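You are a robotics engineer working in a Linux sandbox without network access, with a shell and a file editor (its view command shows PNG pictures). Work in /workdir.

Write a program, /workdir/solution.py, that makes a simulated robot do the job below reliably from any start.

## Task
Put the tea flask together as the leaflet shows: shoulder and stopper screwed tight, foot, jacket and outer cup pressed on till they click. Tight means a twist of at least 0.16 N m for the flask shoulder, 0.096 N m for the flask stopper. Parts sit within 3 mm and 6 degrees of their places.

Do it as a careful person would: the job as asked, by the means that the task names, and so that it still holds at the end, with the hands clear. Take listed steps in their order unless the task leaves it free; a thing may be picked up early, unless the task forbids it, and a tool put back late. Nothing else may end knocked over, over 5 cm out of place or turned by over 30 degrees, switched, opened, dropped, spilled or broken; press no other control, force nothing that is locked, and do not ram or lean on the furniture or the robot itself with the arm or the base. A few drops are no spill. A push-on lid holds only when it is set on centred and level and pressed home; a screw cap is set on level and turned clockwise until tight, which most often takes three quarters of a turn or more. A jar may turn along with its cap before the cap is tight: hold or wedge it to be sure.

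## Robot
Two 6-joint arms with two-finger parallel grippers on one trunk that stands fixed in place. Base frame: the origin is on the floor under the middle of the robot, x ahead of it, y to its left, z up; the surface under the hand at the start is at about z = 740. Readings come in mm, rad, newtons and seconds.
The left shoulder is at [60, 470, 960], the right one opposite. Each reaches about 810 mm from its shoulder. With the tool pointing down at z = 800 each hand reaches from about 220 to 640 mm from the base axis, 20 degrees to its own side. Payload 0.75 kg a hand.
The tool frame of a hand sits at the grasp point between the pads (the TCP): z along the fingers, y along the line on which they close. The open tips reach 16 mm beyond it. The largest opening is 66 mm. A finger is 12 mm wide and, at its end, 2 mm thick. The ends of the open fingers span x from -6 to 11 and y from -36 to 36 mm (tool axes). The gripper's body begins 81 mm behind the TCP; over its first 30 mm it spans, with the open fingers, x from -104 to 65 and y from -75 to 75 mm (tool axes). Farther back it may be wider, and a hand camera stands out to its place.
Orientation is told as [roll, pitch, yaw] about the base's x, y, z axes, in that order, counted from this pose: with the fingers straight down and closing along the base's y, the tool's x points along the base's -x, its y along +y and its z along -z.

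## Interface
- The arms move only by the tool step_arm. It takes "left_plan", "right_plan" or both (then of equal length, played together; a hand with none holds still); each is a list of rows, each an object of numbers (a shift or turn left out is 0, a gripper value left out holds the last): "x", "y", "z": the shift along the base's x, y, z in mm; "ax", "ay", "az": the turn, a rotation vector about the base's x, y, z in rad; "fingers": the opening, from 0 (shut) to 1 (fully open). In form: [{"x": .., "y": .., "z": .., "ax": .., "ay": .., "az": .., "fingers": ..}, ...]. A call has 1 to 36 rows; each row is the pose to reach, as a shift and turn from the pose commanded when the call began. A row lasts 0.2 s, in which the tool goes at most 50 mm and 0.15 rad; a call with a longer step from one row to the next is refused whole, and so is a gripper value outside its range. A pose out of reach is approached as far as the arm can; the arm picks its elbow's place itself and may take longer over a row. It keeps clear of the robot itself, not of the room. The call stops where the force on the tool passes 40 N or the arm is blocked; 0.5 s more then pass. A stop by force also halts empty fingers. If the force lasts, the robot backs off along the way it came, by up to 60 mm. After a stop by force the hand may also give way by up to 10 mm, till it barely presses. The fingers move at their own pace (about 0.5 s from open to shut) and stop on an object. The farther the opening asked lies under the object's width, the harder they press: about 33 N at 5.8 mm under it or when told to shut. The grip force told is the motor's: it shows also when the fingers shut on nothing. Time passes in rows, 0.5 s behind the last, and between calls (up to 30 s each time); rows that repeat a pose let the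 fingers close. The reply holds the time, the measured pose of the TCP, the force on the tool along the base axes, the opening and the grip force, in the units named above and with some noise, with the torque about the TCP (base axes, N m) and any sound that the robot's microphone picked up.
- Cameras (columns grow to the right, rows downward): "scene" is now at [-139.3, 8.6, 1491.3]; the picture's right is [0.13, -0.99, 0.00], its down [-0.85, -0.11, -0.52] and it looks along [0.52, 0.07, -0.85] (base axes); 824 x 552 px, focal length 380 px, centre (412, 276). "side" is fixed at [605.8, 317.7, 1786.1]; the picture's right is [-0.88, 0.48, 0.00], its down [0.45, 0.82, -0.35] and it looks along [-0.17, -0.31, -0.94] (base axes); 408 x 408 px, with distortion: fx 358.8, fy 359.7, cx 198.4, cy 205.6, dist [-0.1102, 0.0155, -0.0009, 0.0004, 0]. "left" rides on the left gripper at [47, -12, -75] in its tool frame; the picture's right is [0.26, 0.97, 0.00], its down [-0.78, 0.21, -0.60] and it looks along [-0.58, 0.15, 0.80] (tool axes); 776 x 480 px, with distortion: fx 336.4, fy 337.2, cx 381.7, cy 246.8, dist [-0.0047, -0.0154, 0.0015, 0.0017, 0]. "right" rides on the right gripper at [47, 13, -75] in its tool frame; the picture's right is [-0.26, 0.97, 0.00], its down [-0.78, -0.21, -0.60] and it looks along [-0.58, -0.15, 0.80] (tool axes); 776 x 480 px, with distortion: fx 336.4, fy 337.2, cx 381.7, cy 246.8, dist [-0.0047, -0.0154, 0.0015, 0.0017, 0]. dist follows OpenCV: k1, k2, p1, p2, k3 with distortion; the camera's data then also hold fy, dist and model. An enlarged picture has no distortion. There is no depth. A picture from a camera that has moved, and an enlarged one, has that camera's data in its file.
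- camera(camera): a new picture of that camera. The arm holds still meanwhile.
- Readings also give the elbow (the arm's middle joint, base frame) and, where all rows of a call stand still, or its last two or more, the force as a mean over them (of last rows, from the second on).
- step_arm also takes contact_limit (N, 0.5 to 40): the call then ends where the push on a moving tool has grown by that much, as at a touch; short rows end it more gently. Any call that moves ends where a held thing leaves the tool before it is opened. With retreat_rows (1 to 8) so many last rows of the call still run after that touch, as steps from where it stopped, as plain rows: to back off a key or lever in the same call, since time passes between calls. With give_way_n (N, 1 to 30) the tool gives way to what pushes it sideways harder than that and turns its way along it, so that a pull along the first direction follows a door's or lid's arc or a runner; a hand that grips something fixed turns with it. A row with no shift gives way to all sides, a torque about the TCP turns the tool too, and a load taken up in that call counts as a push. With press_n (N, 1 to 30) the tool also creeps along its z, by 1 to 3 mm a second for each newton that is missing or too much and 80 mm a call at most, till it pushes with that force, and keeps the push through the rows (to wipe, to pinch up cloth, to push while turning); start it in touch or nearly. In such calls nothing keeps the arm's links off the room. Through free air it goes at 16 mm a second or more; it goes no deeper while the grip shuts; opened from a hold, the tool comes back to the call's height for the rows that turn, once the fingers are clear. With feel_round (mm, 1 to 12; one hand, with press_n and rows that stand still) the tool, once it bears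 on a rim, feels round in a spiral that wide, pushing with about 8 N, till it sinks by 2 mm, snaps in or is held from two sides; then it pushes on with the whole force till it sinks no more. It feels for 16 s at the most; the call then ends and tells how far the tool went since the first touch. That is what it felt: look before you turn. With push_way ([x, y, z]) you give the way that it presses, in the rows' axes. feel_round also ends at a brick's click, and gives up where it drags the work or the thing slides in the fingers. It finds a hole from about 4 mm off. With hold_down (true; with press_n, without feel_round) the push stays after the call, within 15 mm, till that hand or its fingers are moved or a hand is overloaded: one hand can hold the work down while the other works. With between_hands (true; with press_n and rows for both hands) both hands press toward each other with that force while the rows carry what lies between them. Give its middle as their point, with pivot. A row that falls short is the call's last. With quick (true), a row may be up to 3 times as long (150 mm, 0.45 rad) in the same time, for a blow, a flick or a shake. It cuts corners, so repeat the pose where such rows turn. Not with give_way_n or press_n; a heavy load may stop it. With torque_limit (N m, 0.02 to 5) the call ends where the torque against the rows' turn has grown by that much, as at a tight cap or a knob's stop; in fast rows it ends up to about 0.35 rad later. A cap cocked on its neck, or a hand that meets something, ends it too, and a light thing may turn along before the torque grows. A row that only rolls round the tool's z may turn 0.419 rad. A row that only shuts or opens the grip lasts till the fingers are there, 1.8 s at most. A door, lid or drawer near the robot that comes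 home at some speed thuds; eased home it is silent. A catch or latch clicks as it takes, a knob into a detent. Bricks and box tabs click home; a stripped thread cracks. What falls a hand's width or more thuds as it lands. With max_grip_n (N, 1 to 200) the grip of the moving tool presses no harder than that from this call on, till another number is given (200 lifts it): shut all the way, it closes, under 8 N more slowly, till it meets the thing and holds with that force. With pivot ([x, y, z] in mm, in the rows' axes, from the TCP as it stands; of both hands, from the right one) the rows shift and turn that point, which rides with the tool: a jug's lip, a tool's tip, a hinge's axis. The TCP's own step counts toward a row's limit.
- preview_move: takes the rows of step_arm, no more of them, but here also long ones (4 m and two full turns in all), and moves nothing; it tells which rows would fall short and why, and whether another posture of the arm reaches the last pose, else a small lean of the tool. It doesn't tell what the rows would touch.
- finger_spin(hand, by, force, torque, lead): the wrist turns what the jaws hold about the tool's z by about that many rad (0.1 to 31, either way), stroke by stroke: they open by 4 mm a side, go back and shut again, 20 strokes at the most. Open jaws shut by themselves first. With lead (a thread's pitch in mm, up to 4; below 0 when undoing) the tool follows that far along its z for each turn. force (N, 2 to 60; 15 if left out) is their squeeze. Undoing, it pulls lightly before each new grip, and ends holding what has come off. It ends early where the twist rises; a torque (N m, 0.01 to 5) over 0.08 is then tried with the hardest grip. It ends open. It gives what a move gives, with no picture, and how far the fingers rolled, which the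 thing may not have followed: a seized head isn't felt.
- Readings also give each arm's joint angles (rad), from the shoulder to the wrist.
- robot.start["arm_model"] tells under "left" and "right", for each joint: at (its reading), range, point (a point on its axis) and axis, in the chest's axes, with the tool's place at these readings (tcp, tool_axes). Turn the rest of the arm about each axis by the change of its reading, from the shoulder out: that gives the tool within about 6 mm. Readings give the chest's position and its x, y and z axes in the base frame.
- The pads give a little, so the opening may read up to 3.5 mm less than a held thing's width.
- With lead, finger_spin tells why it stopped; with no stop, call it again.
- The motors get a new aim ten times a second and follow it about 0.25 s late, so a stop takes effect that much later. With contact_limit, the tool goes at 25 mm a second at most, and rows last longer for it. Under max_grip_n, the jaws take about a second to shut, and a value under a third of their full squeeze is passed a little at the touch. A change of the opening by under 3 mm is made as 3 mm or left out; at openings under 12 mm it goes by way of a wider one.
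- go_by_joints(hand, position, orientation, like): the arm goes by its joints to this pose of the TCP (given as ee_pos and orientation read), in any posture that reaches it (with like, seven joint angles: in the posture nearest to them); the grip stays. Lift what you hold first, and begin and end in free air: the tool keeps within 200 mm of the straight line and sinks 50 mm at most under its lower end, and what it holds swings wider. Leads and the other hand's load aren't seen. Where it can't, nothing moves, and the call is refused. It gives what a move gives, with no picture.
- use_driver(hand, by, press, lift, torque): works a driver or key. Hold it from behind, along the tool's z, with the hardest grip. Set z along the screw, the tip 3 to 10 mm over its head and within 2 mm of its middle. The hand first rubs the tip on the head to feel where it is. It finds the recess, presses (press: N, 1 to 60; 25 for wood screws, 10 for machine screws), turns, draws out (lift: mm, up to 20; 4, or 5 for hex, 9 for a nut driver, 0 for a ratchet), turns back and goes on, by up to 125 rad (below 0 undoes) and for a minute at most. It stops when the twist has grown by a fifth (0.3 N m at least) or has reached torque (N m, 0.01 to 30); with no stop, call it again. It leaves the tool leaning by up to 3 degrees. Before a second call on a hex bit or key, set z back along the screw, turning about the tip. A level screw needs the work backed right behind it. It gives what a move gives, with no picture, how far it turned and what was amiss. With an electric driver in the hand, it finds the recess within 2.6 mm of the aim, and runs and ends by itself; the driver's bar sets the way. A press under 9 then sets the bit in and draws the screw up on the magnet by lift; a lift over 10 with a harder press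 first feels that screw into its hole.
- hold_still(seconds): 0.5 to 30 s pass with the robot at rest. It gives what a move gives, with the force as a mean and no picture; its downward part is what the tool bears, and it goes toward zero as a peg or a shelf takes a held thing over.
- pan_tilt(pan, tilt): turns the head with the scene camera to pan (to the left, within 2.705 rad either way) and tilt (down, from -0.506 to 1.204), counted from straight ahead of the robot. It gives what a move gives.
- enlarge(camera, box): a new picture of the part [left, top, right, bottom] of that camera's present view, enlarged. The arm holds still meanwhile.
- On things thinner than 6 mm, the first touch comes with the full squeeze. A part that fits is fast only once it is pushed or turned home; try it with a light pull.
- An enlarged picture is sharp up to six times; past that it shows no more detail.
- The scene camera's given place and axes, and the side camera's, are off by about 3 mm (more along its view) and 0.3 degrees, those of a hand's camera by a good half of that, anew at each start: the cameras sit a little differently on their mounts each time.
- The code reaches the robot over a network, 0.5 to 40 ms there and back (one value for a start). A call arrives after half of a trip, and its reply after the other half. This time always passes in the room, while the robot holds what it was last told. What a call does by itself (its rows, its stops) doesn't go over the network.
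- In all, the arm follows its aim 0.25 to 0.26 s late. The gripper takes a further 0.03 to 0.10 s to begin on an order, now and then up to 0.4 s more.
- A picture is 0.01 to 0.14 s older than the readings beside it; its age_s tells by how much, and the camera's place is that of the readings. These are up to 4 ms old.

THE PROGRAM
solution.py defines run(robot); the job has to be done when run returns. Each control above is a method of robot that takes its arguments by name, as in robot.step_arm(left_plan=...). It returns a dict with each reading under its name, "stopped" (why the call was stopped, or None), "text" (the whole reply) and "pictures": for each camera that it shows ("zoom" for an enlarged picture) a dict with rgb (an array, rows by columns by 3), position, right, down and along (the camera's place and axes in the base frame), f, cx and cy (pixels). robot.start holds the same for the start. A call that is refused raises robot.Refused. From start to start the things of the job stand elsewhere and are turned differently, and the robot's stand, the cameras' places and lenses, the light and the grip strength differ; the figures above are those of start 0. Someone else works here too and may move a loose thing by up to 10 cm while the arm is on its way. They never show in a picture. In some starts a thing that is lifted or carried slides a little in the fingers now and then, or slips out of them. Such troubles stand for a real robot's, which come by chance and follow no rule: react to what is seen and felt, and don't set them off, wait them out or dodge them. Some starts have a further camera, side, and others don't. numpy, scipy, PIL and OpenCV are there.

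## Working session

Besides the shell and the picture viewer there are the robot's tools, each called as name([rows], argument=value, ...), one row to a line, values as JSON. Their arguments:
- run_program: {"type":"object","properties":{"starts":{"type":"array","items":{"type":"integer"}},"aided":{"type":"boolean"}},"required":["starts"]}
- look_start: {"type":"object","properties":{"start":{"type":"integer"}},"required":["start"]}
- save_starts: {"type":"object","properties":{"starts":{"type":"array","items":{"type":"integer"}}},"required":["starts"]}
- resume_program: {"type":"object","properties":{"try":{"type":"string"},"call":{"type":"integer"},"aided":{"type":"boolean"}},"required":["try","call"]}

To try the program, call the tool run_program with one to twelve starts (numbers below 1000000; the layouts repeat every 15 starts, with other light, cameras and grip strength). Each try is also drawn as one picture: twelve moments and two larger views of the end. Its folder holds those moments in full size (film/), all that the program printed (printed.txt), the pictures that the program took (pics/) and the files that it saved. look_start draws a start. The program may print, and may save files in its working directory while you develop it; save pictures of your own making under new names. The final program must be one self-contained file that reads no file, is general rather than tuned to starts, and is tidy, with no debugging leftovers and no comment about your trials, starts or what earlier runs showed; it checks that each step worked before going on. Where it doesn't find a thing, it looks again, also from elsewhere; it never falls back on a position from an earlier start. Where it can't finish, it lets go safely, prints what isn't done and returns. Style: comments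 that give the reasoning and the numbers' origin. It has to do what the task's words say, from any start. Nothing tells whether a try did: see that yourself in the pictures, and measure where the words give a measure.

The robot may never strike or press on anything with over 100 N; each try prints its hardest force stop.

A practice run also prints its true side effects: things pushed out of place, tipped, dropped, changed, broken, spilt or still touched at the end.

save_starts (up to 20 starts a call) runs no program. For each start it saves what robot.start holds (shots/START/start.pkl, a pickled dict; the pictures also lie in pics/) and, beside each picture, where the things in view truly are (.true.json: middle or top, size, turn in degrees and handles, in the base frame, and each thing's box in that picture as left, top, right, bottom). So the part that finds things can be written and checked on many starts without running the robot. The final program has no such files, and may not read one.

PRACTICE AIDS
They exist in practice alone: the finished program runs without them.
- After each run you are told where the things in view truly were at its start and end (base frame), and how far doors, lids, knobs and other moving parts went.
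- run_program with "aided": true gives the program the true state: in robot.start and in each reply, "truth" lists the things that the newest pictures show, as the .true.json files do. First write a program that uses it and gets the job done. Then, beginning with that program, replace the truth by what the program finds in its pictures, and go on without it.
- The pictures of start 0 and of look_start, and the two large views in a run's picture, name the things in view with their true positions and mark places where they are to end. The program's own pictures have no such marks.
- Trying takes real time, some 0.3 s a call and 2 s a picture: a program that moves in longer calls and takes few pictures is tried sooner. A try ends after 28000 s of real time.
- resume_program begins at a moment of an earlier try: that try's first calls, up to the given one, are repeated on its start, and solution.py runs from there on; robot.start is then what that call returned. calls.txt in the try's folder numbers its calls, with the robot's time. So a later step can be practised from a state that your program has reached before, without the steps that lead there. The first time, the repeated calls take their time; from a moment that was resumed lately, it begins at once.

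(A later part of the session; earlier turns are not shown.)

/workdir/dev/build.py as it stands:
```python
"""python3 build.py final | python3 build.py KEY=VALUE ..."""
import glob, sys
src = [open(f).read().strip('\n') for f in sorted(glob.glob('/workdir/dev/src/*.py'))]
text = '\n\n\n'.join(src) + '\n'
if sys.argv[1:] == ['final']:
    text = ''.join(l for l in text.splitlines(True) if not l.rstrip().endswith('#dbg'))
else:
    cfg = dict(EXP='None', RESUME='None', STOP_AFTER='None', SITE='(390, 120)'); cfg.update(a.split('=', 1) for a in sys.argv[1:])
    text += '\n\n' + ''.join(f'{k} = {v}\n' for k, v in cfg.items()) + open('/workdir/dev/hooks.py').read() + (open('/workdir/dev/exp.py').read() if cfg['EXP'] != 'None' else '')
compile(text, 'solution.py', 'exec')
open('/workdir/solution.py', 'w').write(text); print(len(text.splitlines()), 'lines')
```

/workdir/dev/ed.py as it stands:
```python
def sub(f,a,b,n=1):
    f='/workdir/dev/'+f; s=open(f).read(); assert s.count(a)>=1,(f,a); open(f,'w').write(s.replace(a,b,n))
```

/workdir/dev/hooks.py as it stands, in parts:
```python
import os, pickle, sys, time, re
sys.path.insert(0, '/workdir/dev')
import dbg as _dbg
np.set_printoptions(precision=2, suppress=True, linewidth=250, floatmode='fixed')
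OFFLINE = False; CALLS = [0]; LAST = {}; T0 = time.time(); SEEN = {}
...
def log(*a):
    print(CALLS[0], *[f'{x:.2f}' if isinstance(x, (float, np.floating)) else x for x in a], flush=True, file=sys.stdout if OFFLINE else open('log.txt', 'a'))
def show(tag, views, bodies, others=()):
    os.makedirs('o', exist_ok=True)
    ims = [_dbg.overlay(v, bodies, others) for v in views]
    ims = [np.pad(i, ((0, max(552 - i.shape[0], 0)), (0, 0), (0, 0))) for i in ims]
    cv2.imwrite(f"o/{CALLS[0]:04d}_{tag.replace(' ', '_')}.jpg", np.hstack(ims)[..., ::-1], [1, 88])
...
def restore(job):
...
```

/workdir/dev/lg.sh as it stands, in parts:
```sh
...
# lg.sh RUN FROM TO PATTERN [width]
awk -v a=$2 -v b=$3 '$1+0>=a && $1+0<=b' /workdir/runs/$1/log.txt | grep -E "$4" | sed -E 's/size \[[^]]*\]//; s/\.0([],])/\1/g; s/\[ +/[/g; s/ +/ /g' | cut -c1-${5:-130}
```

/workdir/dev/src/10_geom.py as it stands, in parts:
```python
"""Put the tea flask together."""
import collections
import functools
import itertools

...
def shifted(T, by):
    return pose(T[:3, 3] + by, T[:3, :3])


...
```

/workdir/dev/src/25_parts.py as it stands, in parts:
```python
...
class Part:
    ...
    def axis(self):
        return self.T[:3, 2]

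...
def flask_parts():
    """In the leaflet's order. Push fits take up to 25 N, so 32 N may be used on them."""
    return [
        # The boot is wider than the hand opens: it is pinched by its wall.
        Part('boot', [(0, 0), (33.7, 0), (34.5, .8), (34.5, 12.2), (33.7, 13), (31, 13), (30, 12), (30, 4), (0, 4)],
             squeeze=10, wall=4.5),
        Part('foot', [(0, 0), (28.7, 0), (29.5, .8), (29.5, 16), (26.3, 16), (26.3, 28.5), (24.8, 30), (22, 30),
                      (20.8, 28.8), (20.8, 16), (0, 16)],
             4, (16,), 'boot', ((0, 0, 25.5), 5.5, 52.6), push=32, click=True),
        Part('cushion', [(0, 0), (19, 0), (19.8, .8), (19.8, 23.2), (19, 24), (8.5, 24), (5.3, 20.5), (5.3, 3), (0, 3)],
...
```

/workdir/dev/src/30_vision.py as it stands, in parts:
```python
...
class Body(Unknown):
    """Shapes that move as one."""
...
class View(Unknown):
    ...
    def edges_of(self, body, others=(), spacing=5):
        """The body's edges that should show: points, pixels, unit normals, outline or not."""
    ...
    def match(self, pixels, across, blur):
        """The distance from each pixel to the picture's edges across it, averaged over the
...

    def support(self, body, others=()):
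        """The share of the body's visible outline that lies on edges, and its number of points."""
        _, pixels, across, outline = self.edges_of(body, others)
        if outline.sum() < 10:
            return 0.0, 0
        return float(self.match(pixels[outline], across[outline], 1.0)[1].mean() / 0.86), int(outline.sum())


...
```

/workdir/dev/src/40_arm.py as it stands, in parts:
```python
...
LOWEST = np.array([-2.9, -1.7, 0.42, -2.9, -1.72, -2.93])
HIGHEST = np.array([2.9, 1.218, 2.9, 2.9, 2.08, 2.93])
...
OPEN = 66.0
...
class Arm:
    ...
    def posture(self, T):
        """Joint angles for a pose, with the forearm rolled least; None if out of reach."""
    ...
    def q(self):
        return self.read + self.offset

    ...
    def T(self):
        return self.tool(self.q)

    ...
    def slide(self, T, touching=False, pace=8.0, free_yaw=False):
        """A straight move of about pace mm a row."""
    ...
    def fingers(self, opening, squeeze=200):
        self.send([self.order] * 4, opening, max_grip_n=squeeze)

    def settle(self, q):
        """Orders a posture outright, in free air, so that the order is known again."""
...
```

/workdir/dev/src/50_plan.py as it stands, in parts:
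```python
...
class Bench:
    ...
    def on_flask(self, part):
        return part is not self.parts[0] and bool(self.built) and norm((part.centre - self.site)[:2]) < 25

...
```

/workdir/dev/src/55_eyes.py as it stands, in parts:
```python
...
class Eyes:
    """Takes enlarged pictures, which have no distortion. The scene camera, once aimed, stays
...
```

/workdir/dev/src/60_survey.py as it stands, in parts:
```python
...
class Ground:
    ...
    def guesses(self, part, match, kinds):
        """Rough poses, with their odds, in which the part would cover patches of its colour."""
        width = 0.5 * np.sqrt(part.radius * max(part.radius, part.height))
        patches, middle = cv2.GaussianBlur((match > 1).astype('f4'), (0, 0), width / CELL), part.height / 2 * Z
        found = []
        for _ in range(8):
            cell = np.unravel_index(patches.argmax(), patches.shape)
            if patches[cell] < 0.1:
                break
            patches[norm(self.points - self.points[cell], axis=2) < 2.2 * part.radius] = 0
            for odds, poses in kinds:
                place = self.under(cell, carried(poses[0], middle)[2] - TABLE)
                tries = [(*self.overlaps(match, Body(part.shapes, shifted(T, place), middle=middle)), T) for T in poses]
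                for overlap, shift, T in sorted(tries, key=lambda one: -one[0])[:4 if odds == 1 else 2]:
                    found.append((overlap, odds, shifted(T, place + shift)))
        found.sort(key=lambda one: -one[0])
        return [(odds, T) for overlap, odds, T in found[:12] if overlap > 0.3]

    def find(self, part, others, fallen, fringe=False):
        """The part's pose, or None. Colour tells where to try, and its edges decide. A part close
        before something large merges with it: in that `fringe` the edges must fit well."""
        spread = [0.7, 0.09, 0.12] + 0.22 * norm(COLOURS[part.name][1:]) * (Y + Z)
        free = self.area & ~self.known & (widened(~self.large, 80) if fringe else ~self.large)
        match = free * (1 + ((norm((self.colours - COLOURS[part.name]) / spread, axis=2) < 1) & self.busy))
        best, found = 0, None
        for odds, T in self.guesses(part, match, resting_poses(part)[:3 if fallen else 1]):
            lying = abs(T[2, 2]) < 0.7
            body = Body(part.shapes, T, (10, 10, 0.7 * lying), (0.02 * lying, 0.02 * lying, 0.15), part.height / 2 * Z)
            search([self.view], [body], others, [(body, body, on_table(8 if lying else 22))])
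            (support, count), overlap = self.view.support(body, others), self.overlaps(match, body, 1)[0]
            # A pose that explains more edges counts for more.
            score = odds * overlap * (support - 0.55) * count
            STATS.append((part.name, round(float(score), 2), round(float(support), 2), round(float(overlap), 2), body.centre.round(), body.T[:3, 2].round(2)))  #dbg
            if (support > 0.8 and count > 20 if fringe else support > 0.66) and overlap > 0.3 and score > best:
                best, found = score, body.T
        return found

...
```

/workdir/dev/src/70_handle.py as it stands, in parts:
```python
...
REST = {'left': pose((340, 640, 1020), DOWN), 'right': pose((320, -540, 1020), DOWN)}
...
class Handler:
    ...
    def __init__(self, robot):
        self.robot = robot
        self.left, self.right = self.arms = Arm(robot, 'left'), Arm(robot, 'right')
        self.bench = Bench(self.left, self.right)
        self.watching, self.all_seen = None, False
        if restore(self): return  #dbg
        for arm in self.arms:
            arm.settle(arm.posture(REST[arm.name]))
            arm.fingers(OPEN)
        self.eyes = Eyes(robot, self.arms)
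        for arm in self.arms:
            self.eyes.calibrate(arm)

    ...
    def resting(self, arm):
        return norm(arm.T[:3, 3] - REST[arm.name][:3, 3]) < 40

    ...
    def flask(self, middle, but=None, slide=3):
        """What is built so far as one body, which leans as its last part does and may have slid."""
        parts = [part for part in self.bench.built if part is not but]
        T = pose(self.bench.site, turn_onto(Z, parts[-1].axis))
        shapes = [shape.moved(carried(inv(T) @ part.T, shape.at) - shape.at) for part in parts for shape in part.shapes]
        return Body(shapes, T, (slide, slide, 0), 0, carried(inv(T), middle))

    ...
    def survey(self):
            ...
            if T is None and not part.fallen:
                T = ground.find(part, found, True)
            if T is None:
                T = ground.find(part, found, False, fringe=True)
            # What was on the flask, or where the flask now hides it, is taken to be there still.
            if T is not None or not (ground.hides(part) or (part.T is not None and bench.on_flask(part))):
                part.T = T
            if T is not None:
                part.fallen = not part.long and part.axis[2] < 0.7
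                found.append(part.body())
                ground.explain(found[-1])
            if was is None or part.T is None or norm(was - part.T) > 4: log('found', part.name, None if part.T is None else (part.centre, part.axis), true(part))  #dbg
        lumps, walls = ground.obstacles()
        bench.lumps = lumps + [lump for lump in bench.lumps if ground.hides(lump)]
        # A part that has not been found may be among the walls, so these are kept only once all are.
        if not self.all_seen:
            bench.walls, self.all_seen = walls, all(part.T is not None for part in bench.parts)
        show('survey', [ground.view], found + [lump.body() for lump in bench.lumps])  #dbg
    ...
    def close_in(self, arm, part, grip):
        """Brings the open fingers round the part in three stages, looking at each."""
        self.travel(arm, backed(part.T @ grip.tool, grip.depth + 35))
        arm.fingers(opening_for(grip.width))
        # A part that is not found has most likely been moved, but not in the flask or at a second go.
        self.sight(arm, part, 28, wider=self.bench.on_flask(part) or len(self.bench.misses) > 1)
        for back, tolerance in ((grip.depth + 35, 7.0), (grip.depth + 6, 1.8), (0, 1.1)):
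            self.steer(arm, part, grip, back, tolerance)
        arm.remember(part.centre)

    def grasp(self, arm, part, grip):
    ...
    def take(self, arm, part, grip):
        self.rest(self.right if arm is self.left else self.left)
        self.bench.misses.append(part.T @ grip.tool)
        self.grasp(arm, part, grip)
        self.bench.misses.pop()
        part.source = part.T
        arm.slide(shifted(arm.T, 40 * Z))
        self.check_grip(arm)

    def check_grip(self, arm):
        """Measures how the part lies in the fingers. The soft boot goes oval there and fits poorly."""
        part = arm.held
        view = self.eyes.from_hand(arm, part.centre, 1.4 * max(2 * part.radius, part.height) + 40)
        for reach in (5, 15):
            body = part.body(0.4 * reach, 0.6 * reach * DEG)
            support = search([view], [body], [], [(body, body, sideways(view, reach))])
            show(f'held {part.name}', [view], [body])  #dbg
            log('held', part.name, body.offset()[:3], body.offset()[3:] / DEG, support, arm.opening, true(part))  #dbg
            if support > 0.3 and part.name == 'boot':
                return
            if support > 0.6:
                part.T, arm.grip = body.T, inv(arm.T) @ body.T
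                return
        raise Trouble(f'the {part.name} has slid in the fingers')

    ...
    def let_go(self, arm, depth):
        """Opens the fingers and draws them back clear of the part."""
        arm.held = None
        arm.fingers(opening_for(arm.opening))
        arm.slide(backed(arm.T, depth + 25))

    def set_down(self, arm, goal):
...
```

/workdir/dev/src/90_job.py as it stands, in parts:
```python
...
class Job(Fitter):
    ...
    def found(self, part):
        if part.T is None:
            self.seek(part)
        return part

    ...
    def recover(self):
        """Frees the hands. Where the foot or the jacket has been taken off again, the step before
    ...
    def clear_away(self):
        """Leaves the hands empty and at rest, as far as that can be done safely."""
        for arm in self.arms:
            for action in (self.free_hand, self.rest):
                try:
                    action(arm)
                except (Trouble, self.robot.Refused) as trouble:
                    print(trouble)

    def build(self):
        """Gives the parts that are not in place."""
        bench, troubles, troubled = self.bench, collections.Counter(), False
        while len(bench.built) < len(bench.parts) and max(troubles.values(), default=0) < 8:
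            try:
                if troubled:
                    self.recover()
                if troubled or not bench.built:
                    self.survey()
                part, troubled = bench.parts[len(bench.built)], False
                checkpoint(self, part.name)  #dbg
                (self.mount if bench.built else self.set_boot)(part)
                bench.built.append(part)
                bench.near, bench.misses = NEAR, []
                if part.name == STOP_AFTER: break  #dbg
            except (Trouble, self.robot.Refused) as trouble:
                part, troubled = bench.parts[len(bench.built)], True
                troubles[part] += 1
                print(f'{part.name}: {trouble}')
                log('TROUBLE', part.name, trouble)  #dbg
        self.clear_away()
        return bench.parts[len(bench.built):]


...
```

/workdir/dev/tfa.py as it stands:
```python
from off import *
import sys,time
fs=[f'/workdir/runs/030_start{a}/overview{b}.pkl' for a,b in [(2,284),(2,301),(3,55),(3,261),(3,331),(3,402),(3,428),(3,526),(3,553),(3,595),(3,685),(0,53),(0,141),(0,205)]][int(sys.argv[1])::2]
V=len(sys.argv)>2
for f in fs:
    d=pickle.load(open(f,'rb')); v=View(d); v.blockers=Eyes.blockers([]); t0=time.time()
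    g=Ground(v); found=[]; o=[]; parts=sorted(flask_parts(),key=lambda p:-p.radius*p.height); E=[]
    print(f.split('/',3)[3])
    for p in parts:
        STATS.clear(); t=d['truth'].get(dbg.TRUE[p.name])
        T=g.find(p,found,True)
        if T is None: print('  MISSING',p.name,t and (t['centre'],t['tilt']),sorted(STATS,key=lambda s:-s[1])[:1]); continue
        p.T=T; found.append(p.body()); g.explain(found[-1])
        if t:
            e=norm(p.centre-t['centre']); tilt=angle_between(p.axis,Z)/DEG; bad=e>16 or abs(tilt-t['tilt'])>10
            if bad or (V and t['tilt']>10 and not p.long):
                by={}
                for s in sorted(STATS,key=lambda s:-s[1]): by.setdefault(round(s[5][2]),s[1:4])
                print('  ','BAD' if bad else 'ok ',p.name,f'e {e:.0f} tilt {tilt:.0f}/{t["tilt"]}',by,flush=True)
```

```bash
cd /workdir/dev; cat > e_.py <<'E'
from ed import sub
sub('src/30_vision.py','''    def support(self, body, others=()):
        """The share of the body's visible outline that lies on edges, and its number of points."""
        _, pixels, across, outline = self.edges_of(body, others)
        if outline.sum() < 10:
            return 0.0, 0
        return float(self.match(pixels[outline], across[outline], 1.0)[1].mean() / 0.86), int(outline.sum())
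''','''    def support(self, body, others=(), inner=False):
        """The share of the body's visible outline, or of its inner edges, that lies on edges of the
        picture, and its number of points."""
        _, pixels, across, outline = self.edges_of(body, others)
        chosen = outline != inner
        if chosen.sum() < 10:
            return 0.0, 0
        return float(self.match(pixels[chosen], across[chosen], 1.0)[1].mean() / 0.86), int(chosen.sum())
''')
sub('src/60_survey.py','''        return [(odds, T) for overlap, odds, T in found[:12] if overlap > 0.3]
''','''        best = [[one for one in found if one[1] == odds][:12] for odds in sorted({odds for odds, _ in kinds})]
        return [(odds, T) for overlap, odds, T in itertools.chain(*best) if overlap > 0.3]
''')
sub('src/60_survey.py','''            lying = abs(T[2, 2]) < 0.7
            body = Body(part.shapes, T, (10, 10, 0.7 * lying), (0.02 * lying, 0.02 * lying, 0.15), part.height / 2 * Z)
''','''            # On its side, a part with a collar lies aslant, a short one more so.
            lying = (abs(T[2, 2]) < 0.7) * (1 if part.long else 2)
            body = Body(part.shapes, T, (10, 10, 0.7 * lying), (0.02 * lying, 0.02 * lying, 0.15), part.height / 2 * Z)
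''')
sub('src/60_survey.py','''            # A pose that explains more edges counts for more.
            score = odds * overlap * (support - 0.55) * count
''','''            # A pose that explains more edges counts for more. Only the inner ones tell which way up a cup is.
            inner, more = self.view.support(body, others, inner=True) if fallen else (0, 0)
            score = odds * overlap * ((support - 0.55) * count + max(inner - 0.4, 0) * more)
''')
sub('src/60_survey.py','''round(float(overlap), 2), body''','''(round(float(overlap), 2), round(inner, 2), more), body''')
sub('src/70_handle.py','''                part.fallen = not part.long and part.axis[2] < 0.7
''','''                part.fallen |= not part.long and part.axis[2] < 0.7
''')
sub('src/70_handle.py','''        self.bench.misses.append(part.T @ grip.tool)
        self.grasp(arm, part, grip)
        self.bench.misses.pop()
''','''        try:
            self.grasp(arm, part, grip)
        except Trouble:
            # After a second failure it may be that the part does not lie the way it seems to.
            part.fallen |= bool(self.bench.misses)
            self.bench.misses.append(part.T @ grip.tool)
            raise
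''')
sub('src/70_handle.py','''or len(self.bench.misses) > 1)''','''or bool(self.bench.misses))''')
sub('src/90_job.py','''        part = arm.held
        if part and not (self.bench.on_flask(part) and part.entered):
            arm.slide(shifted(arm.T, (part.gates[0] + 10 - part.seat - part.excess if self.bench.on_flask(part) else 15) * Z))
            arm.settle(arm.q)
            self.set_down(arm, part.source)
        elif not self.resting(arm):
            self.let_go(arm, 40)
        # A stop of one arm also changes what the other is commanded to.
        arm.settle(arm.q)
''','''        part = arm.held
        # Near the end of its reach, the hand gets clear only as far as it can.
        with contextlib.suppress(Trouble):
            if part and not (self.bench.on_flask(part) and part.entered):
                arm.slide(shifted(arm.T, (part.gates[0] + 10 - part.seat - part.excess if self.bench.on_flask(part) else 15) * Z))
            elif not self.resting(arm):
                self.let_go(arm, 40)
        # A stop of one arm also changes what the other is commanded to.
        arm.settle(arm.q.clip(LOWEST, HIGHEST))
        if arm.held:
            self.set_down(arm, part.source)
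''')
sub('src/10_geom.py','import collections\n','import collections\nimport contextlib\n')
E
python3 e_.py && python3 build.py && sed -i 's/bad=e>16 or/bad=(e>16 and p.name!="loop") or/' tfa.py && (python3 tfa.py 0 v > /tmp/a0.txt 2>&1 &  python3 tfa.py 1 v > /tmp/a1.txt 2>&1; wait); cat /tmp/a0.txt /tmp/a1.txt | grep -v "MISSING inner\|MISSING boot" | cut -c1-170
```

```text
2309 lines
030_start2/overview284.pkl
   ok  cushion e 4 tilt 91/90 {0: (23.15, 1.0, (0.9, 1.01, 14)), 1: (13.98, 0.85, (0.87, 0.07, 14)), -1: (10.49, 0.91, (0.87, 0.0, 0))}
030_start3/overview55.pkl
   ok  outer cup e 3 tilt 89/90 {0: (17.9, 0.96, (0.62, 0.0, 0)), 1: (-2.02, 0.49, (0.52, 0.0, 0)), -1: (-3.71, 0.45, (0.55, 0.0, 0))}
030_start3/overview331.pkl
   ok  outer cup e 4 tilt 180/180 {-1: (11.88, 0.86, (0.57, 0.0, 0)), 1: (11.77, 0.86, (0.57, 0.0, 0)), 0: (8.73, 0.84, (0.57, 0.0, 0))}
   BAD cushion e 2 tilt 0/178 {1: (30.14, 0.98, (0.88, 0.99, 16)), -1: (13.53, 0.98, (0.88, 0.0, 0)), 0: (10.68, 0.89, (0.88, 0.0, 0))}
030_start3/overview428.pkl
   BAD outer cup e 2 tilt 0/180 {1: (12.36, 0.88, (0.57, 0.0, 0)), -1: (11.96, 0.86, (0.57, 0.0, 0)), 0: (8.91, 0.84, (0.57, 0.0, 0))}
   BAD stopper e 180 tilt 93/0 {0: (8.61, 0.98, (0.55, 0.0, 0)), 1: (1.72, 0.64, (0.41, 0.36, 10)), -1: (1.2, 0.63, (0.42, 0.0, 0))}
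   BAD cushion e 2 tilt 0/178 {1: (30.09, 0.99, (0.88, 0.99, 16)), -1: (13.5, 0.98, (0.88, 0.0, 0)), 0: (10.53, 0.88, (0.88, 0.0, 0))}
030_start3/overview553.pkl
   ok  outer cup e 4 tilt 180/180 {-1: (12.07, 0.86, (0.57, 0.0, 0)), 1: (11.98, 0.87, (0.57, 0.0, 0)), 0: (8.77, 0.84, (0.57, 0.0, 0))}
   BAD stopper e 169 tilt 92/0 {0: (8.33, 0.96, (0.55, 0.0, 0)), 1: (1.77, 0.64, (0.4, 0.37, 10)), -1: (1.46, 0.65, (0.41, 0.0, 0))}
   BAD cushion e 2 tilt 0/178 {1: (30.14, 0.99, (0.88, 0.99, 16)), -1: (13.55, 0.98, (0.88, 0.0, 0)), 0: (10.6, 0.89, (0.88, 0.0, 0))}
030_start3/overview685.pkl
   BAD outer cup e 26 tilt 0/180 {1: (13.73, 0.92, (0.59, 0.0, 0)), -1: (13.48, 0.9, (0.58, 0.0, 0)), 0: (9.17, 0.85, (0.59, 0.0, 0))}
   BAD stopper e 169 tilt 92/0 {0: (8.8, 0.98, (0.56, 0.0, 0)), 1: (1.55, 0.63, (0.4, 0.3, 10)), -1: (1.28, 0.64, (0.4, 0.0, 0))}
   BAD cushion e 2 tilt 0/178 {1: (29.96, 0.98, (0.87, 0.99, 16)), -1: (13.45, 0.98, (0.87, 0.0, 0)), 0: (10.69, 0.89, (0.88, 0.0, 0))}
030_start0/overview141.pkl
   ok  cushion e 9 tilt 91/90 {0: (21.19, 1.0, (0.87, 0.99, 12)), 1: (8.09, 0.74, (0.84, 0.09, 12)), -1: (8.02, 0.85, (0.84, 0.0, 0))}
030_start2/overview301.pkl
   ok  cushion e 4 tilt 91/90 {0: (23.15, 1.0, (0.9, 1.01, 14)), 1: (14.31, 0.85, (0.87, 0.05, 14)), -1: (10.51, 0.91, (0.87, 0.0, 0))}
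030_start3/overview261.pkl
   BAD outer cup e 2 tilt 0/180 {1: (11.87, 0.87, (0.57, 0.0, 0)), -1: (11.84, 0.86, (0.57, 0.0, 0)), 0: (8.78, 0.84, (0.57, 0.0, 0))}
   ok  cushion e 1 tilt 91/90 {0: (21.05, 1.0, (0.91, 1.0, 10)), 1: (13.03, 0.83, (0.87, 0.01, 14)), -1: (9.46, 0.88, (0.86, 0.0, 0))}
030_start3/overview402.pkl
   BAD outer cup e 2 tilt 0/180 {1: (12.22, 0.88, (0.57, 0.0, 0)), -1: (11.85, 0.86, (0.57, 0.0, 0)), 0: (8.99, 0.85, (0.57, 0.0, 0))}
   BAD stopper e 173 tilt 92/0 {0: (8.0, 0.95, (0.54, 0.0, 0)), 1: (3.01, 0.71, (0.41, 0.27, 10)), -1: (1.67, 0.66, (0.42, 0.0, 0))}
   BAD cushion e 2 tilt 0/178 {1: (30.04, 0.99, (0.88, 0.99, 16)), -1: (13.51, 0.98, (0.88, 0.0, 0)), 0: (10.68, 0.89, (0.88, 0.0, 0))}
030_start3/overview526.pkl
   BAD outer cup e 2 tilt 0/180 {1: (12.32, 0.88, (0.57, 0.0, 0)), -1: (11.9, 0.86, (0.57, 0.0, 0)), 0: (9.15, 0.85, (0.57, 0.0, 0))}
   BAD stopper e 171 tilt 93/0 {0: (7.97, 0.95, (0.54, 0.0, 0)), 1: (2.09, 0.66, (0.4, 0.22, 10)), -1: (1.52, 0.65, (0.4, 0.0, 0))}
   BAD cushion e 2 tilt 0/178 {1: (30.1, 0.98, (0.88, 1.0, 16)), -1: (13.51, 0.98, (0.88, 0.0, 0)), 0: (10.79, 0.89, (0.88, 0.0, 0))}
030_start3/overview595.pkl
   BAD outer cup e 42 tilt 91/180 {0: (23.3, 0.93, (0.89, 0.0, 0)), 1: (-4.1, 0.47, (0.73, 0.0, 0)), -1: (-5.98, 0.43, (0.73, 0.0, 0))}
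   BAD stopper e 169 tilt 92/0 {0: (8.43, 0.96, (0.56, 0.0, 0)), 1: (2.06, 0.65, (0.4, 0.43, 10)), -1: (1.58, 0.65, (0.41, 0.0, 0))}
   BAD cushion e 2 tilt 0/178 {1: (30.07, 0.98, (0.88, 0.99, 16)), -1: (13.51, 0.98, (0.88, 0.0, 0)), 0: (10.71, 0.89, (0.88, 0.0, 0))}
030_start0/overview53.pkl
030_start0/overview205.pkl
  MISSING shoulder ([412.0, 93.0, 768.0], 110) [('shoulder', 8.1, 0.66, (0.81, 0.0, 0), array([ 404.00,   96.00,  769.00]), array([ 0.59, -0.81, -0.08]))]
   BAD cushion e 10 tilt 0/180 {1: (28.52, 1.0, (0.87, 1.0, 14)), -1: (12.89, 1.0, (0.87, 0.0, 0)), 0: (12.05, 0.97, (0.85, 0.0, 0))}
```

```bash
cd /workdir/dev; sed -n 1,75p src/20_shapes.py
```

```text
# ------------------------------------------------------------------ shapes


class Lathe:
    """A solid of revolution: its section as (radius, height) corners, counter-clockwise."""

    def __init__(self, section, at=(0, 0, 0)):
        self.section, self.at = np.array(section, float), np.array(at, float)
        self.sides = np.roll(self.section, -1, 0) - self.section
        self.lengths = norm(self.sides, axis=1)
        self.normals = self.sides[:, ::-1] * [1, -1] / self.lengths[:, None]
        self.radius, self.height = self.section.max(0)

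    def moved(self, by):
        return Lathe(self.section, self.at + by)

    def hides(self, points, eye):
        """Whether the line from each point to the eye meets one of the section's cones."""
        P, D = points - self.at, eye - points
        real = self.section[:, 0] + np.abs(self.sides[:, 0]) > 0
        (r, z), (dr, dz) = self.section[real].T, self.sides[real].T
        dz = np.where(np.abs(dz) < 1e-3, 1e-3, dz)
        r0, r1 = r + dr / dz * (P[:, 2:] - z), dr / dz * D[:, 2:]
        a = (D[:, :2] ** 2).sum(1)[:, None] - r1 ** 2
        b = (P[:, :2] * D[:, :2]).sum(1)[:, None] - r0 * r1
        square = b * b - a * ((P[:, :2] ** 2).sum(1)[:, None] - r0 ** 2)
        root, hit = np.sqrt(np.maximum(square, 0)), False
        for t in ((-b + root) / a, (-b - root) / a):
            along = (P[:, 2:] + t * D[:, 2:] - z) / dz
            hit = hit | ((square > 0) & (t > 0) & (t < 1) & (along >= 0) & (along <= 1)).any(1)
        return hit

    def edges(self, eye, step):
        """Points on the edges that face the eye, with their tangents, outward normals, and
        whether they are outline (a jump in depth) rather than a mere crease."""
        eye, found = eye - self.at, []
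        for i, (r, z) in enumerate(self.section):
            if r == 0:
                continue
            count = int(np.clip(2 * np.pi * r / step, 24, 200))
            angles = (np.arange(count) + .5) * 2 * np.pi / count
            out = np.c_[np.cos(angles), np.sin(angles), np.zeros(count)]
            P = r * out + z * Z
            sight = (eye - P) / norm(eye - P, axis=1, keepdims=True)
            faces = [self.normals[j, 0] * out + self.normals[j, 1] * Z for j in (i - 1, i)]
            facing = [(face * sight).sum(1) for face in faces]
            outline = facing[0] * facing[1] < 0
            # A crease is of use only where no other edge runs right beside it.
            wide = np.minimum(facing[0] * self.lengths[i - 1], facing[1] * self.lengths[i]) > step
            keep = outline | wide
            found.append((P[keep], np.cross(Z, out)[keep], (faces[0] + faces[1])[keep], outline[keep]))
            # The two lines along which the sight grazes the side that begins at this corner.
            nr, nz = self.normals[i]
            if nr > 0.2 and self.lengths[i] > 2.5:
                cosine = (nr * r + nz * (z - eye[2])) / (nr * norm(eye[:2]))
                count = int(np.clip(self.lengths[i] / step, 2, 80))
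                line = self.section[i] + (np.arange(count)[:, None] + .5) / count * self.sides[i]
                for sign in (1, -1) if abs(cosine) < 1 else ():
                    out = level(bearing(eye) + sign * np.arccos(cosine))
                    tangent = unit(self.sides[i, 0] * out + self.sides[i, 1] * Z)
                    found.append((line[:, :1] * out + line[:, 1:] * Z, np.tile(tangent, (count, 1)),
                                  np.tile(nr * out + nz * Z, (count, 1)), np.ones(count, bool)))
        P, tangents, normals, outline = map(np.concatenate, zip(*found))
        return P + self.at, tangents, normals, outline


class Wire:
    """Straight outline edges, each as its two ends."""

    def __init__(self, lines):
        self.lines = np.array(lines, float)

    def hides(self, points, eye):
        return np.zeros(len(points), bool)
```

```bash
cd /workdir/dev; for r in 030_start42 030_start40 030_start30; do echo == $r; n=$(grep -n "TROUBLE.*\(force\|out of reach\)" ../runs/$r/log.txt | head -1 | cut -d: -f1); sed -n "$((n-7)),$((n))p" ../runs/$r/log.txt | sed -E 's/size \[[^]]*\]//; s/\.0([],])/\1/g; s/\[ +/[/g; s/ +/ /g' | cut -c1-210; done
```

```text
== 030_start42
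476 press 10.50 [-0.96 1.71 -14.04] [2.05 -1.48 11.00]
477 press 10.50 [-0.58 0.90 -14.43] [2.97 -2.84 17.22]
478 press 14.00 [-0.90 1.32 -14.53] [0.47 -0.15 21.42]
479 press 17.50 [-1.00 1.52 -14.53] [3.94 -3.42 27.82]
480 press 21.00 [-0.90 1.52 -14.63] [3.51 -3.58 30.34]
481 press 24.50 [-0.80 1.53 -14.63] [3.25 -2.77 31.74]
482 !! step_arm [] stopped in row 5 (left hand): the force on the tool passed its limit at 40 N (the readings are from after the stop); the commanded pose is now the measured one
482 TROUBLE gasket the left arm did not get there: stopped in row 5 (left hand): the force on the tool passed its limit at 40 N (the readings are from after the stop); the commanded pose is now the measured one
== 030_start40
742 stroke 5.12 True 0.00 TRUE [387, 139, 933] tilt 0 yaw -108.0 z [906, 960]
746 sight left shoulder [-0.38 1.56 0.03] [-0.31 -0.16 1.22] support 0.78
746 miss 0 [-1.92 1.69 1.91] 0.43
752 sight left shoulder [-0.11 -0.21 0.03] [0.19 -0.13 0.25] support 0.79
752 miss 0 [-0.26 0.51 -1.04] 0.23
754 turn 0.06 [1.97 -2.23 4.63] 0.61 TRUE [387, 139, 933] tilt 0 yaw -109.0 z [906, 960]
755 !! step_arm ["left hand out of reach, approached as far as the arm can: row 1 (row 1: the arm can't take that pose from this posture; short by 0.0 mm and 0.052 rad)"] None
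755 TROUBLE shoulder the left arm did not get there: out of reach
== 030_start30
260 sight left liner [-0.04 0.35 0.04] [-0.07 0.03 -0.09] support 0.96
260 miss 0 [-0.53 0.62 0.56] 0.10
261 gripped liner 31.60 32.40
262 straighten 0.00 [0.03 0.03 1.00] [2.93 -3.12 17.48]
263 straighten 0.50 [0.02 0.02 1.00] [-1.37 2.66 14.68]
264 straighten 1.00 [0.00 -0.00 1.00] [-2.90 4.74 12.63]
265 !! step_arm ["left hand out of reach, approached as far as the arm can: row 1 (row 1: the arm can't take that pose from this posture; short by 0.0 mm and 0.052 rad)"] None
265 TROUBLE liner the left arm did not get there: out of reach
```

```bash
cd /workdir/runs; grep -h "out of reach, app" */log.txt | sed -E 's/^[0-9]+ +!! step_arm //' | cut -c1-260 | sort | uniq -c | sort -rn | head -12; grep -c "passed its limit" 02[7-9]*/log.txt 030*/log.txt | grep -v ":0"; cd ../dev;  for r in ../runs/029* ../runs/030_start[34]?; do grep -B1 -E "snap" $r/log.txt | grep press | awk '{print $3, $NF}' | tr -d ']' | tr '\n' ';'; echo; done
```

```text
      6 ["left hand out of reach, approached as far as the arm can: row 3 (row 3: the arm would meet the robot's body; short by 3.0 mm and 0.0 rad)"] None
      3 ["left hand out of reach, approached as far as the arm can: row 3 (row 3: the arm would meet the robot's body; short by 6.0 mm and 0.0 rad)"] None
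      3 ["left hand out of reach, approached as far as the arm can: row 1 (row 1: the arm can't take that pose from this posture; short by 0.0 mm and 0.052 rad)"] None
      2 ['left hand out of reach, approached as far as the arm can: row 4 (row 4: joint 5 at its end (1 is at the shoulder); short by 11.0 mm and 0.0 rad)'] None
      2 ['left hand out of reach, approached as far as the arm can: row 3 (row 3: joint 5 at its end (1 is at the shoulder); short by 6.0 mm and 0.0 rad)'] None
      2 ['left hand out of reach, approached as far as the arm can: row 3 (row 3: joint 5 at its end (1 is at the shoulder); short by 5.0 mm and 0.0 rad)'] None
      2 ["left hand out of reach, approached as far as the arm can: row 4 (row 4: the arm would meet the robot's body; short by 7.0 mm and 0.0 rad)"] None
      2 ["left hand out of reach, approached as far as the arm can: row 4 (row 4: the arm would meet the robot's body; short by 6.0 mm and 0.0 rad)"] None
      2 ["left hand out of reach, approached as far as the arm can: row 3 (row 3: the arm would meet the robot's body; short by 4.0 mm and 0.0 rad)"] None
      1 ['right hand out of reach, approached as far as the arm can: row 3 (row 3: the arm is stretched; short by 3.0 mm and 0.0 rad)'] None
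      1 ['right hand out of reach, approached as far as the arm can: row 3 (row 3: joint 2 at its end (1 is at the shoulder); short by 7.0 mm and 0.0 rad)'] None
      1 ['left hand out of reach, approached as far as the arm can: row 3 (row 3: joint 5 at its end (1 is at the shoulder); short by 7.0 mm and 0.0 rad)'] None
027_start10/log.txt:10
029_start27/log.txt:4
030_start42/log.txt:2
030_start8/log.txt:4
14.00 18.04;10.50 9.88;10.50 16.67;
3.50 14.12;14.00 15.64;7.00 14.63;
10.50 15.98;17.50 16.15;7.00 15.41;
10.50 17.14;17.50 16.32;10.50 19.45;
10.50 14.28;14.00 14.52;
14.00 19.10;10.50 12.33;10.50 18.21;
14.00 16.77;10.50 11.30;7.00 18.16;
21.00 21.34;14.00 12.49;7.00 14.98;
10.50 15.34;17.50 15.64;7.00 19.94;
7.00 13.74;14.00 14.32;7.00 19.40;
7.00 15.51;10.50 9.77;14.00 20.20;
17.50 15.82;7.00 13.95;
```

```bash
cd /workdir/dev; cat > e_.py <<'E'
from ed import sub
import re
sub('src/60_survey.py','''            # A pose that explains more edges counts for more. Only the inner ones tell which way up a cup is.
''','''            # A pose that explains more edges counts for more. A squat part has much the same outline
            # whichever way it lies, so after a fall the inner edges count too.
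''')
t=open('src/25_parts.py').read().replace('push=32','push=30').replace('so 32 N may','so 30 N may'); open('src/25_parts.py','w').write(t)
sub('src/10_geom.py','"""Put the tea flask together."""\n','''"""Puts the tea flask together, part by part in the leaflet's order.

The parts fit with about 1 mm of play, while the arms' readings are off by several mm and some
degrees. So nothing fine is done by the readings alone: the parts' outlines are fitted to
pictures, and the hands are steered by what these show.

  survey    The scene camera finds the parts by colour and shape, and what else is on the table.
  planning  Grips, places and ways are chosen with room round the hands. The boot goes where
            both arms can work; a part that is out of reach or in the way is moved first.
  handling  A hand closes in on a part by its own camera, and then measures how it holds it.
  fitting   Two cameras line the part up over the flask. It is lowered till it bears, pressed
            till it clicks or screwed till it is tight, let go, and measured where it sits.
"""
''')
sub('src/70_handle.py','''        self.watching, self.all_seen = None, False
        if restore(self): return  #dbg
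        for arm in self.arms:
            arm.settle(arm.posture(REST[arm.name]))
            arm.fingers(OPEN)
        self.eyes = Eyes(robot, self.arms)
''','''        self.eyes, self.watching, self.all_seen = None, None, False
        restore(self)  #dbg

    def get_ready(self):
        for arm in self.arms:
            arm.settle(arm.posture(REST[arm.name]))
            arm.fingers(OPEN)
        self.eyes = Eyes(self.robot, self.arms)
''')
sub('src/90_job.py','''                    self.recover()
''','''                    self.recover()
                if not self.eyes:
                    self.get_ready()
''')
sub('src/90_job.py','''            except (Trouble, self.robot.Refused) as trouble:
                part, troubled''','''            except Exception as trouble:
                # A refused call or a fit that breaks down is met like any other trouble.
                if not isinstance(trouble, Trouble): log('CRASH', __import__('traceback').format_exc())  #dbg
                part, troubled''')
sub('src/90_job.py','''                except (Trouble, self.robot.Refused) as trouble:
                    print(trouble)''','''                except Exception as trouble:
                    print(f'The {arm.name} hand is not clear: {trouble}')''')
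E
python3 e_.py && python3 build.py && cat dr.sh && head -c 1500 dry.py && (timeout 570 ./dr.sh 0 1 2 3 4 5 6 7 8 9 10 11 12 13 14 2>&1 | cut -c1-160 | tail -32)
```

```text
2328 lines
#!/bin/bash
export OMP_NUM_THREADS=1 OPENBLAS_NUM_THREADS=1
a=();b=();i=0; for n in "$@"; do if ((i++%2)); then a+=($n); else b+=($n); fi; done
python3 dry.py "${a[@]}" > /tmp/d1.txt & python3 dry.py "${b[@]}" > /tmp/d2.txt; wait; sort -n /tmp/d1.txt /tmp/d2.txt | cut -c1-330
"""Kinematic dry run of the planner: python3 dry.py n1 n2 ... (>=100: random layouts)"""
from off import *
import json,time,traceback
def layout(n):
    if n<15:
        S={}
        for f in sorted(glob.glob(f'/workdir/shots/{n}/pics/*.true.json')):
            d=json.load(open(f))
            for t in (d if isinstance(d,list) else d.get('things',d)): S[t['name']]=t
        return S
    r=np.random.default_rng(n); base=layout(n%15); S={k:v for k,v in base.items() if k not in dbg.TRUE.values() or k=='liner block'}
    pool=np.array([t['centre'][:2] for m in range(15) for k,t in layout(m).items() if k in dbg.TRUE.values() and k!='liner block'])
    placed=[pillar(S.get('liner block',dict(centre=[610,340]))['centre'],45,24)]; W=walls(S)
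    for p in sorted(flask_parts(),key=lambda p:-p.height):
        while True:
            xy=pool[r.integers(len(pool))]+r.normal(size=2)*25
            t=dict(name=dbg.TRUE[p.name],centre=[*xy,740+(p.radius if p.long else p.height/2)],yaw=r.uniform(-180,180),tilt=90*p.long)
            p.T=dbg.true_pose(t,p.height); P=carried(p.T,p.skin())
            if 255<xy[0]<760 and P[:,0].min()>195 and W.query(P[:,:2])[0].min()>25 and min(o.distances(P).min() for o in placed)>18: break
        placed.append(p); S[t['name']]=t
    return S
REAL=pickle.load(open('/workdir/dev/walls.pkl','rb'))
def walls(S):
    c=S.get('flask leaflet',dict(centre=[760,-110]))['centre']
    return cKDTree([(x,y) for x in range(int(c[0])-95,1000,8) for y in range(int(c[1])-0 OK 42s [ 331.00   89.00] 7 boot:l12 cushion:l37 loop:r43 gasket:r0 strainer:r22 stopper:r43 inner cup:r0
1 OK 39s [ 343.00  150.00] 6 liner:l0 boot:l0 jacket:l41 gasket:r0 strainer:r22 stopper:r0
2 OK 10s [ 364.00  169.00] 8 jacket:l0 boot:l22 boot:l0 cushion:l30 loop:r12 strainer:r12 shoulder:r0 stopper:l12
3 OK 15s [ 383.00  135.00] 6 shoulder:l0 boot:l22 loop:r0 strainer:l30 stopper:r48 inner cup:r0
4 OK 19s [ 393.00  145.00] 7 liner:l0 boot:l0 loop:r43 shoulder:l12 stopper:r0 inner cup:r0 outer cup:l43
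5 OK 35s [ 348.00  123.00] 7 shoulder:l0 boot:l22 liner:l30 loop:l22 gasket:r0 stopper:l57 inner cup:r0
6 OK 19s [ 370.00  149.00] 8 outer cup:l0 boot:l0 cushion:l0 foot:l30 strainer:r0 shoulder:r0 stopper:l43 inner cup:r30
7 OK 59s [ 348.00  133.00] 8 strainer:l0 boot:l0 cushion:l43 liner:l26 loop:r30 shoulder:r0 stopper:r48 inner cup:r0
8 OK 23s [ 319.00   77.00] 6 inner cup:l0 boot:l0 foot:l22 jacket:l30 loop:r0 shoulder:l22
9 OK 16s [ 374.00  182.00] 9 boot:l0 foot:l30 cushion:r0 jacket:l21 loop:r0 gasket:r0 shoulder:r0 stopper:r48 inner cup:r0
10 OK 49s [ 371.00  134.00] 7 boot:l0 jacket:l34 loop:l22 gasket:r0 shoulder:r22 stopper:r48 inner cup:r12
11 OK 42s [ 390.00  136.00] 8 outer cup:l0 boot:l0 shoulder:l12 foot:l53 loop:r30 strainer:l57 stopper:r12 inner cup:r0
12 OK 14s [ 386.00  146.00] 5 strainer:l0 boot:l12 loop:r0 shoulder:r0 stopper:r37
13 OK 28s [ 351.00  153.00] 10 loop:l43 shoulder:l0 boot:l0 foot:l22 cushion:l30 liner:l26 loop:r0 gasket:r12 stopper:r48 inner cup:r0
14 OK 88s [ 346.00  112.00] 8 boot:l0 foot:l12 shoulder:l12 jacket:l43 loop:l0 strainer:r22 stopper:r0 inner cup:r0
```

```bash
cd /workdir/dev; cat dbg.py | head -60
```

```text
import numpy as np, cv2
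def overlay(view,bodies,others=(),scale=1,g=0.7):
    im=np.clip((view.rgb/255.)**g*260,0,255).astype('uint8')
    if scale!=1: im=cv2.resize(im,None,fx=scale,fy=scale,interpolation=cv2.INTER_CUBIC)
    cols=[(0,255,0),(255,0,255),(0,255,255),(255,255,0)]
    for i,b in enumerate(bodies):
        _,px,_,o=view.edges_of(b,[*bodies,*others])
        for (u,v) in ((px+.5)*scale).astype(int): im[v,u]=cols[i%4]; im[max(v-1,0),u]=cols[i%4]; im[v,max(u-1,0)]=cols[i%4]
    return im
TRUE={'boot':'flask boot','foot':'flask foot','cushion':'liner cushion','liner':'steel liner','jacket':'flask jacket','loop':'carry loop','gasket':'neck gasket','strainer':'tea strainer','shoulder':'flask shoulder','stopper':'flask stopper','inner cup':'inner cup','outer cup':'outer cup','block':'liner block'}
def true_pose(t,height):
    from scipy.spatial.transform import Rotation
    c=np.array(t['centre'],float); y=np.radians(t['yaw']); T=np.eye(4); n=t['name']
    if t['tilt']>45:
        R=Rotation.from_euler('ZY',[y+(1.5*np.pi if 'liner' in n else np.pi),np.radians(t['tilt'])]).as_matrix()
    else: R=Rotation.from_euler('z',y).as_matrix()
    if 'loop' in n: c=c-15*R[:,0]
    T[:3,:3]=R; T[:3,3]=c-R[:,2]*height/2
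    if t['tilt']<=45: T[2,3]=740
    return T
```

```bash
cd /workdir/dev; python3 - <<'E'
h=open('hooks.py').read(); d=open('dbg.py').read()
inl=d[d.index('def overlay'):d.index('def true_pose')]
h=h.replace("sys.path.insert(0, '/workdir/dev')\nimport dbg as _dbg\n",inl).replace('_dbg.','')
open('hooks.py','w').write(h)
E
python3 build.py; python3 -c "
from off import *
print('ok')"; cp -r src bak/src_031; python3 -m pyflakes ../solution.py 2>&1 | head; df -h /workdir | tail -1
```

```text
2335 lines
ok
python3.13: No module named pyflakes
/dev/vda        252G  5.3G   76G   7% /
```

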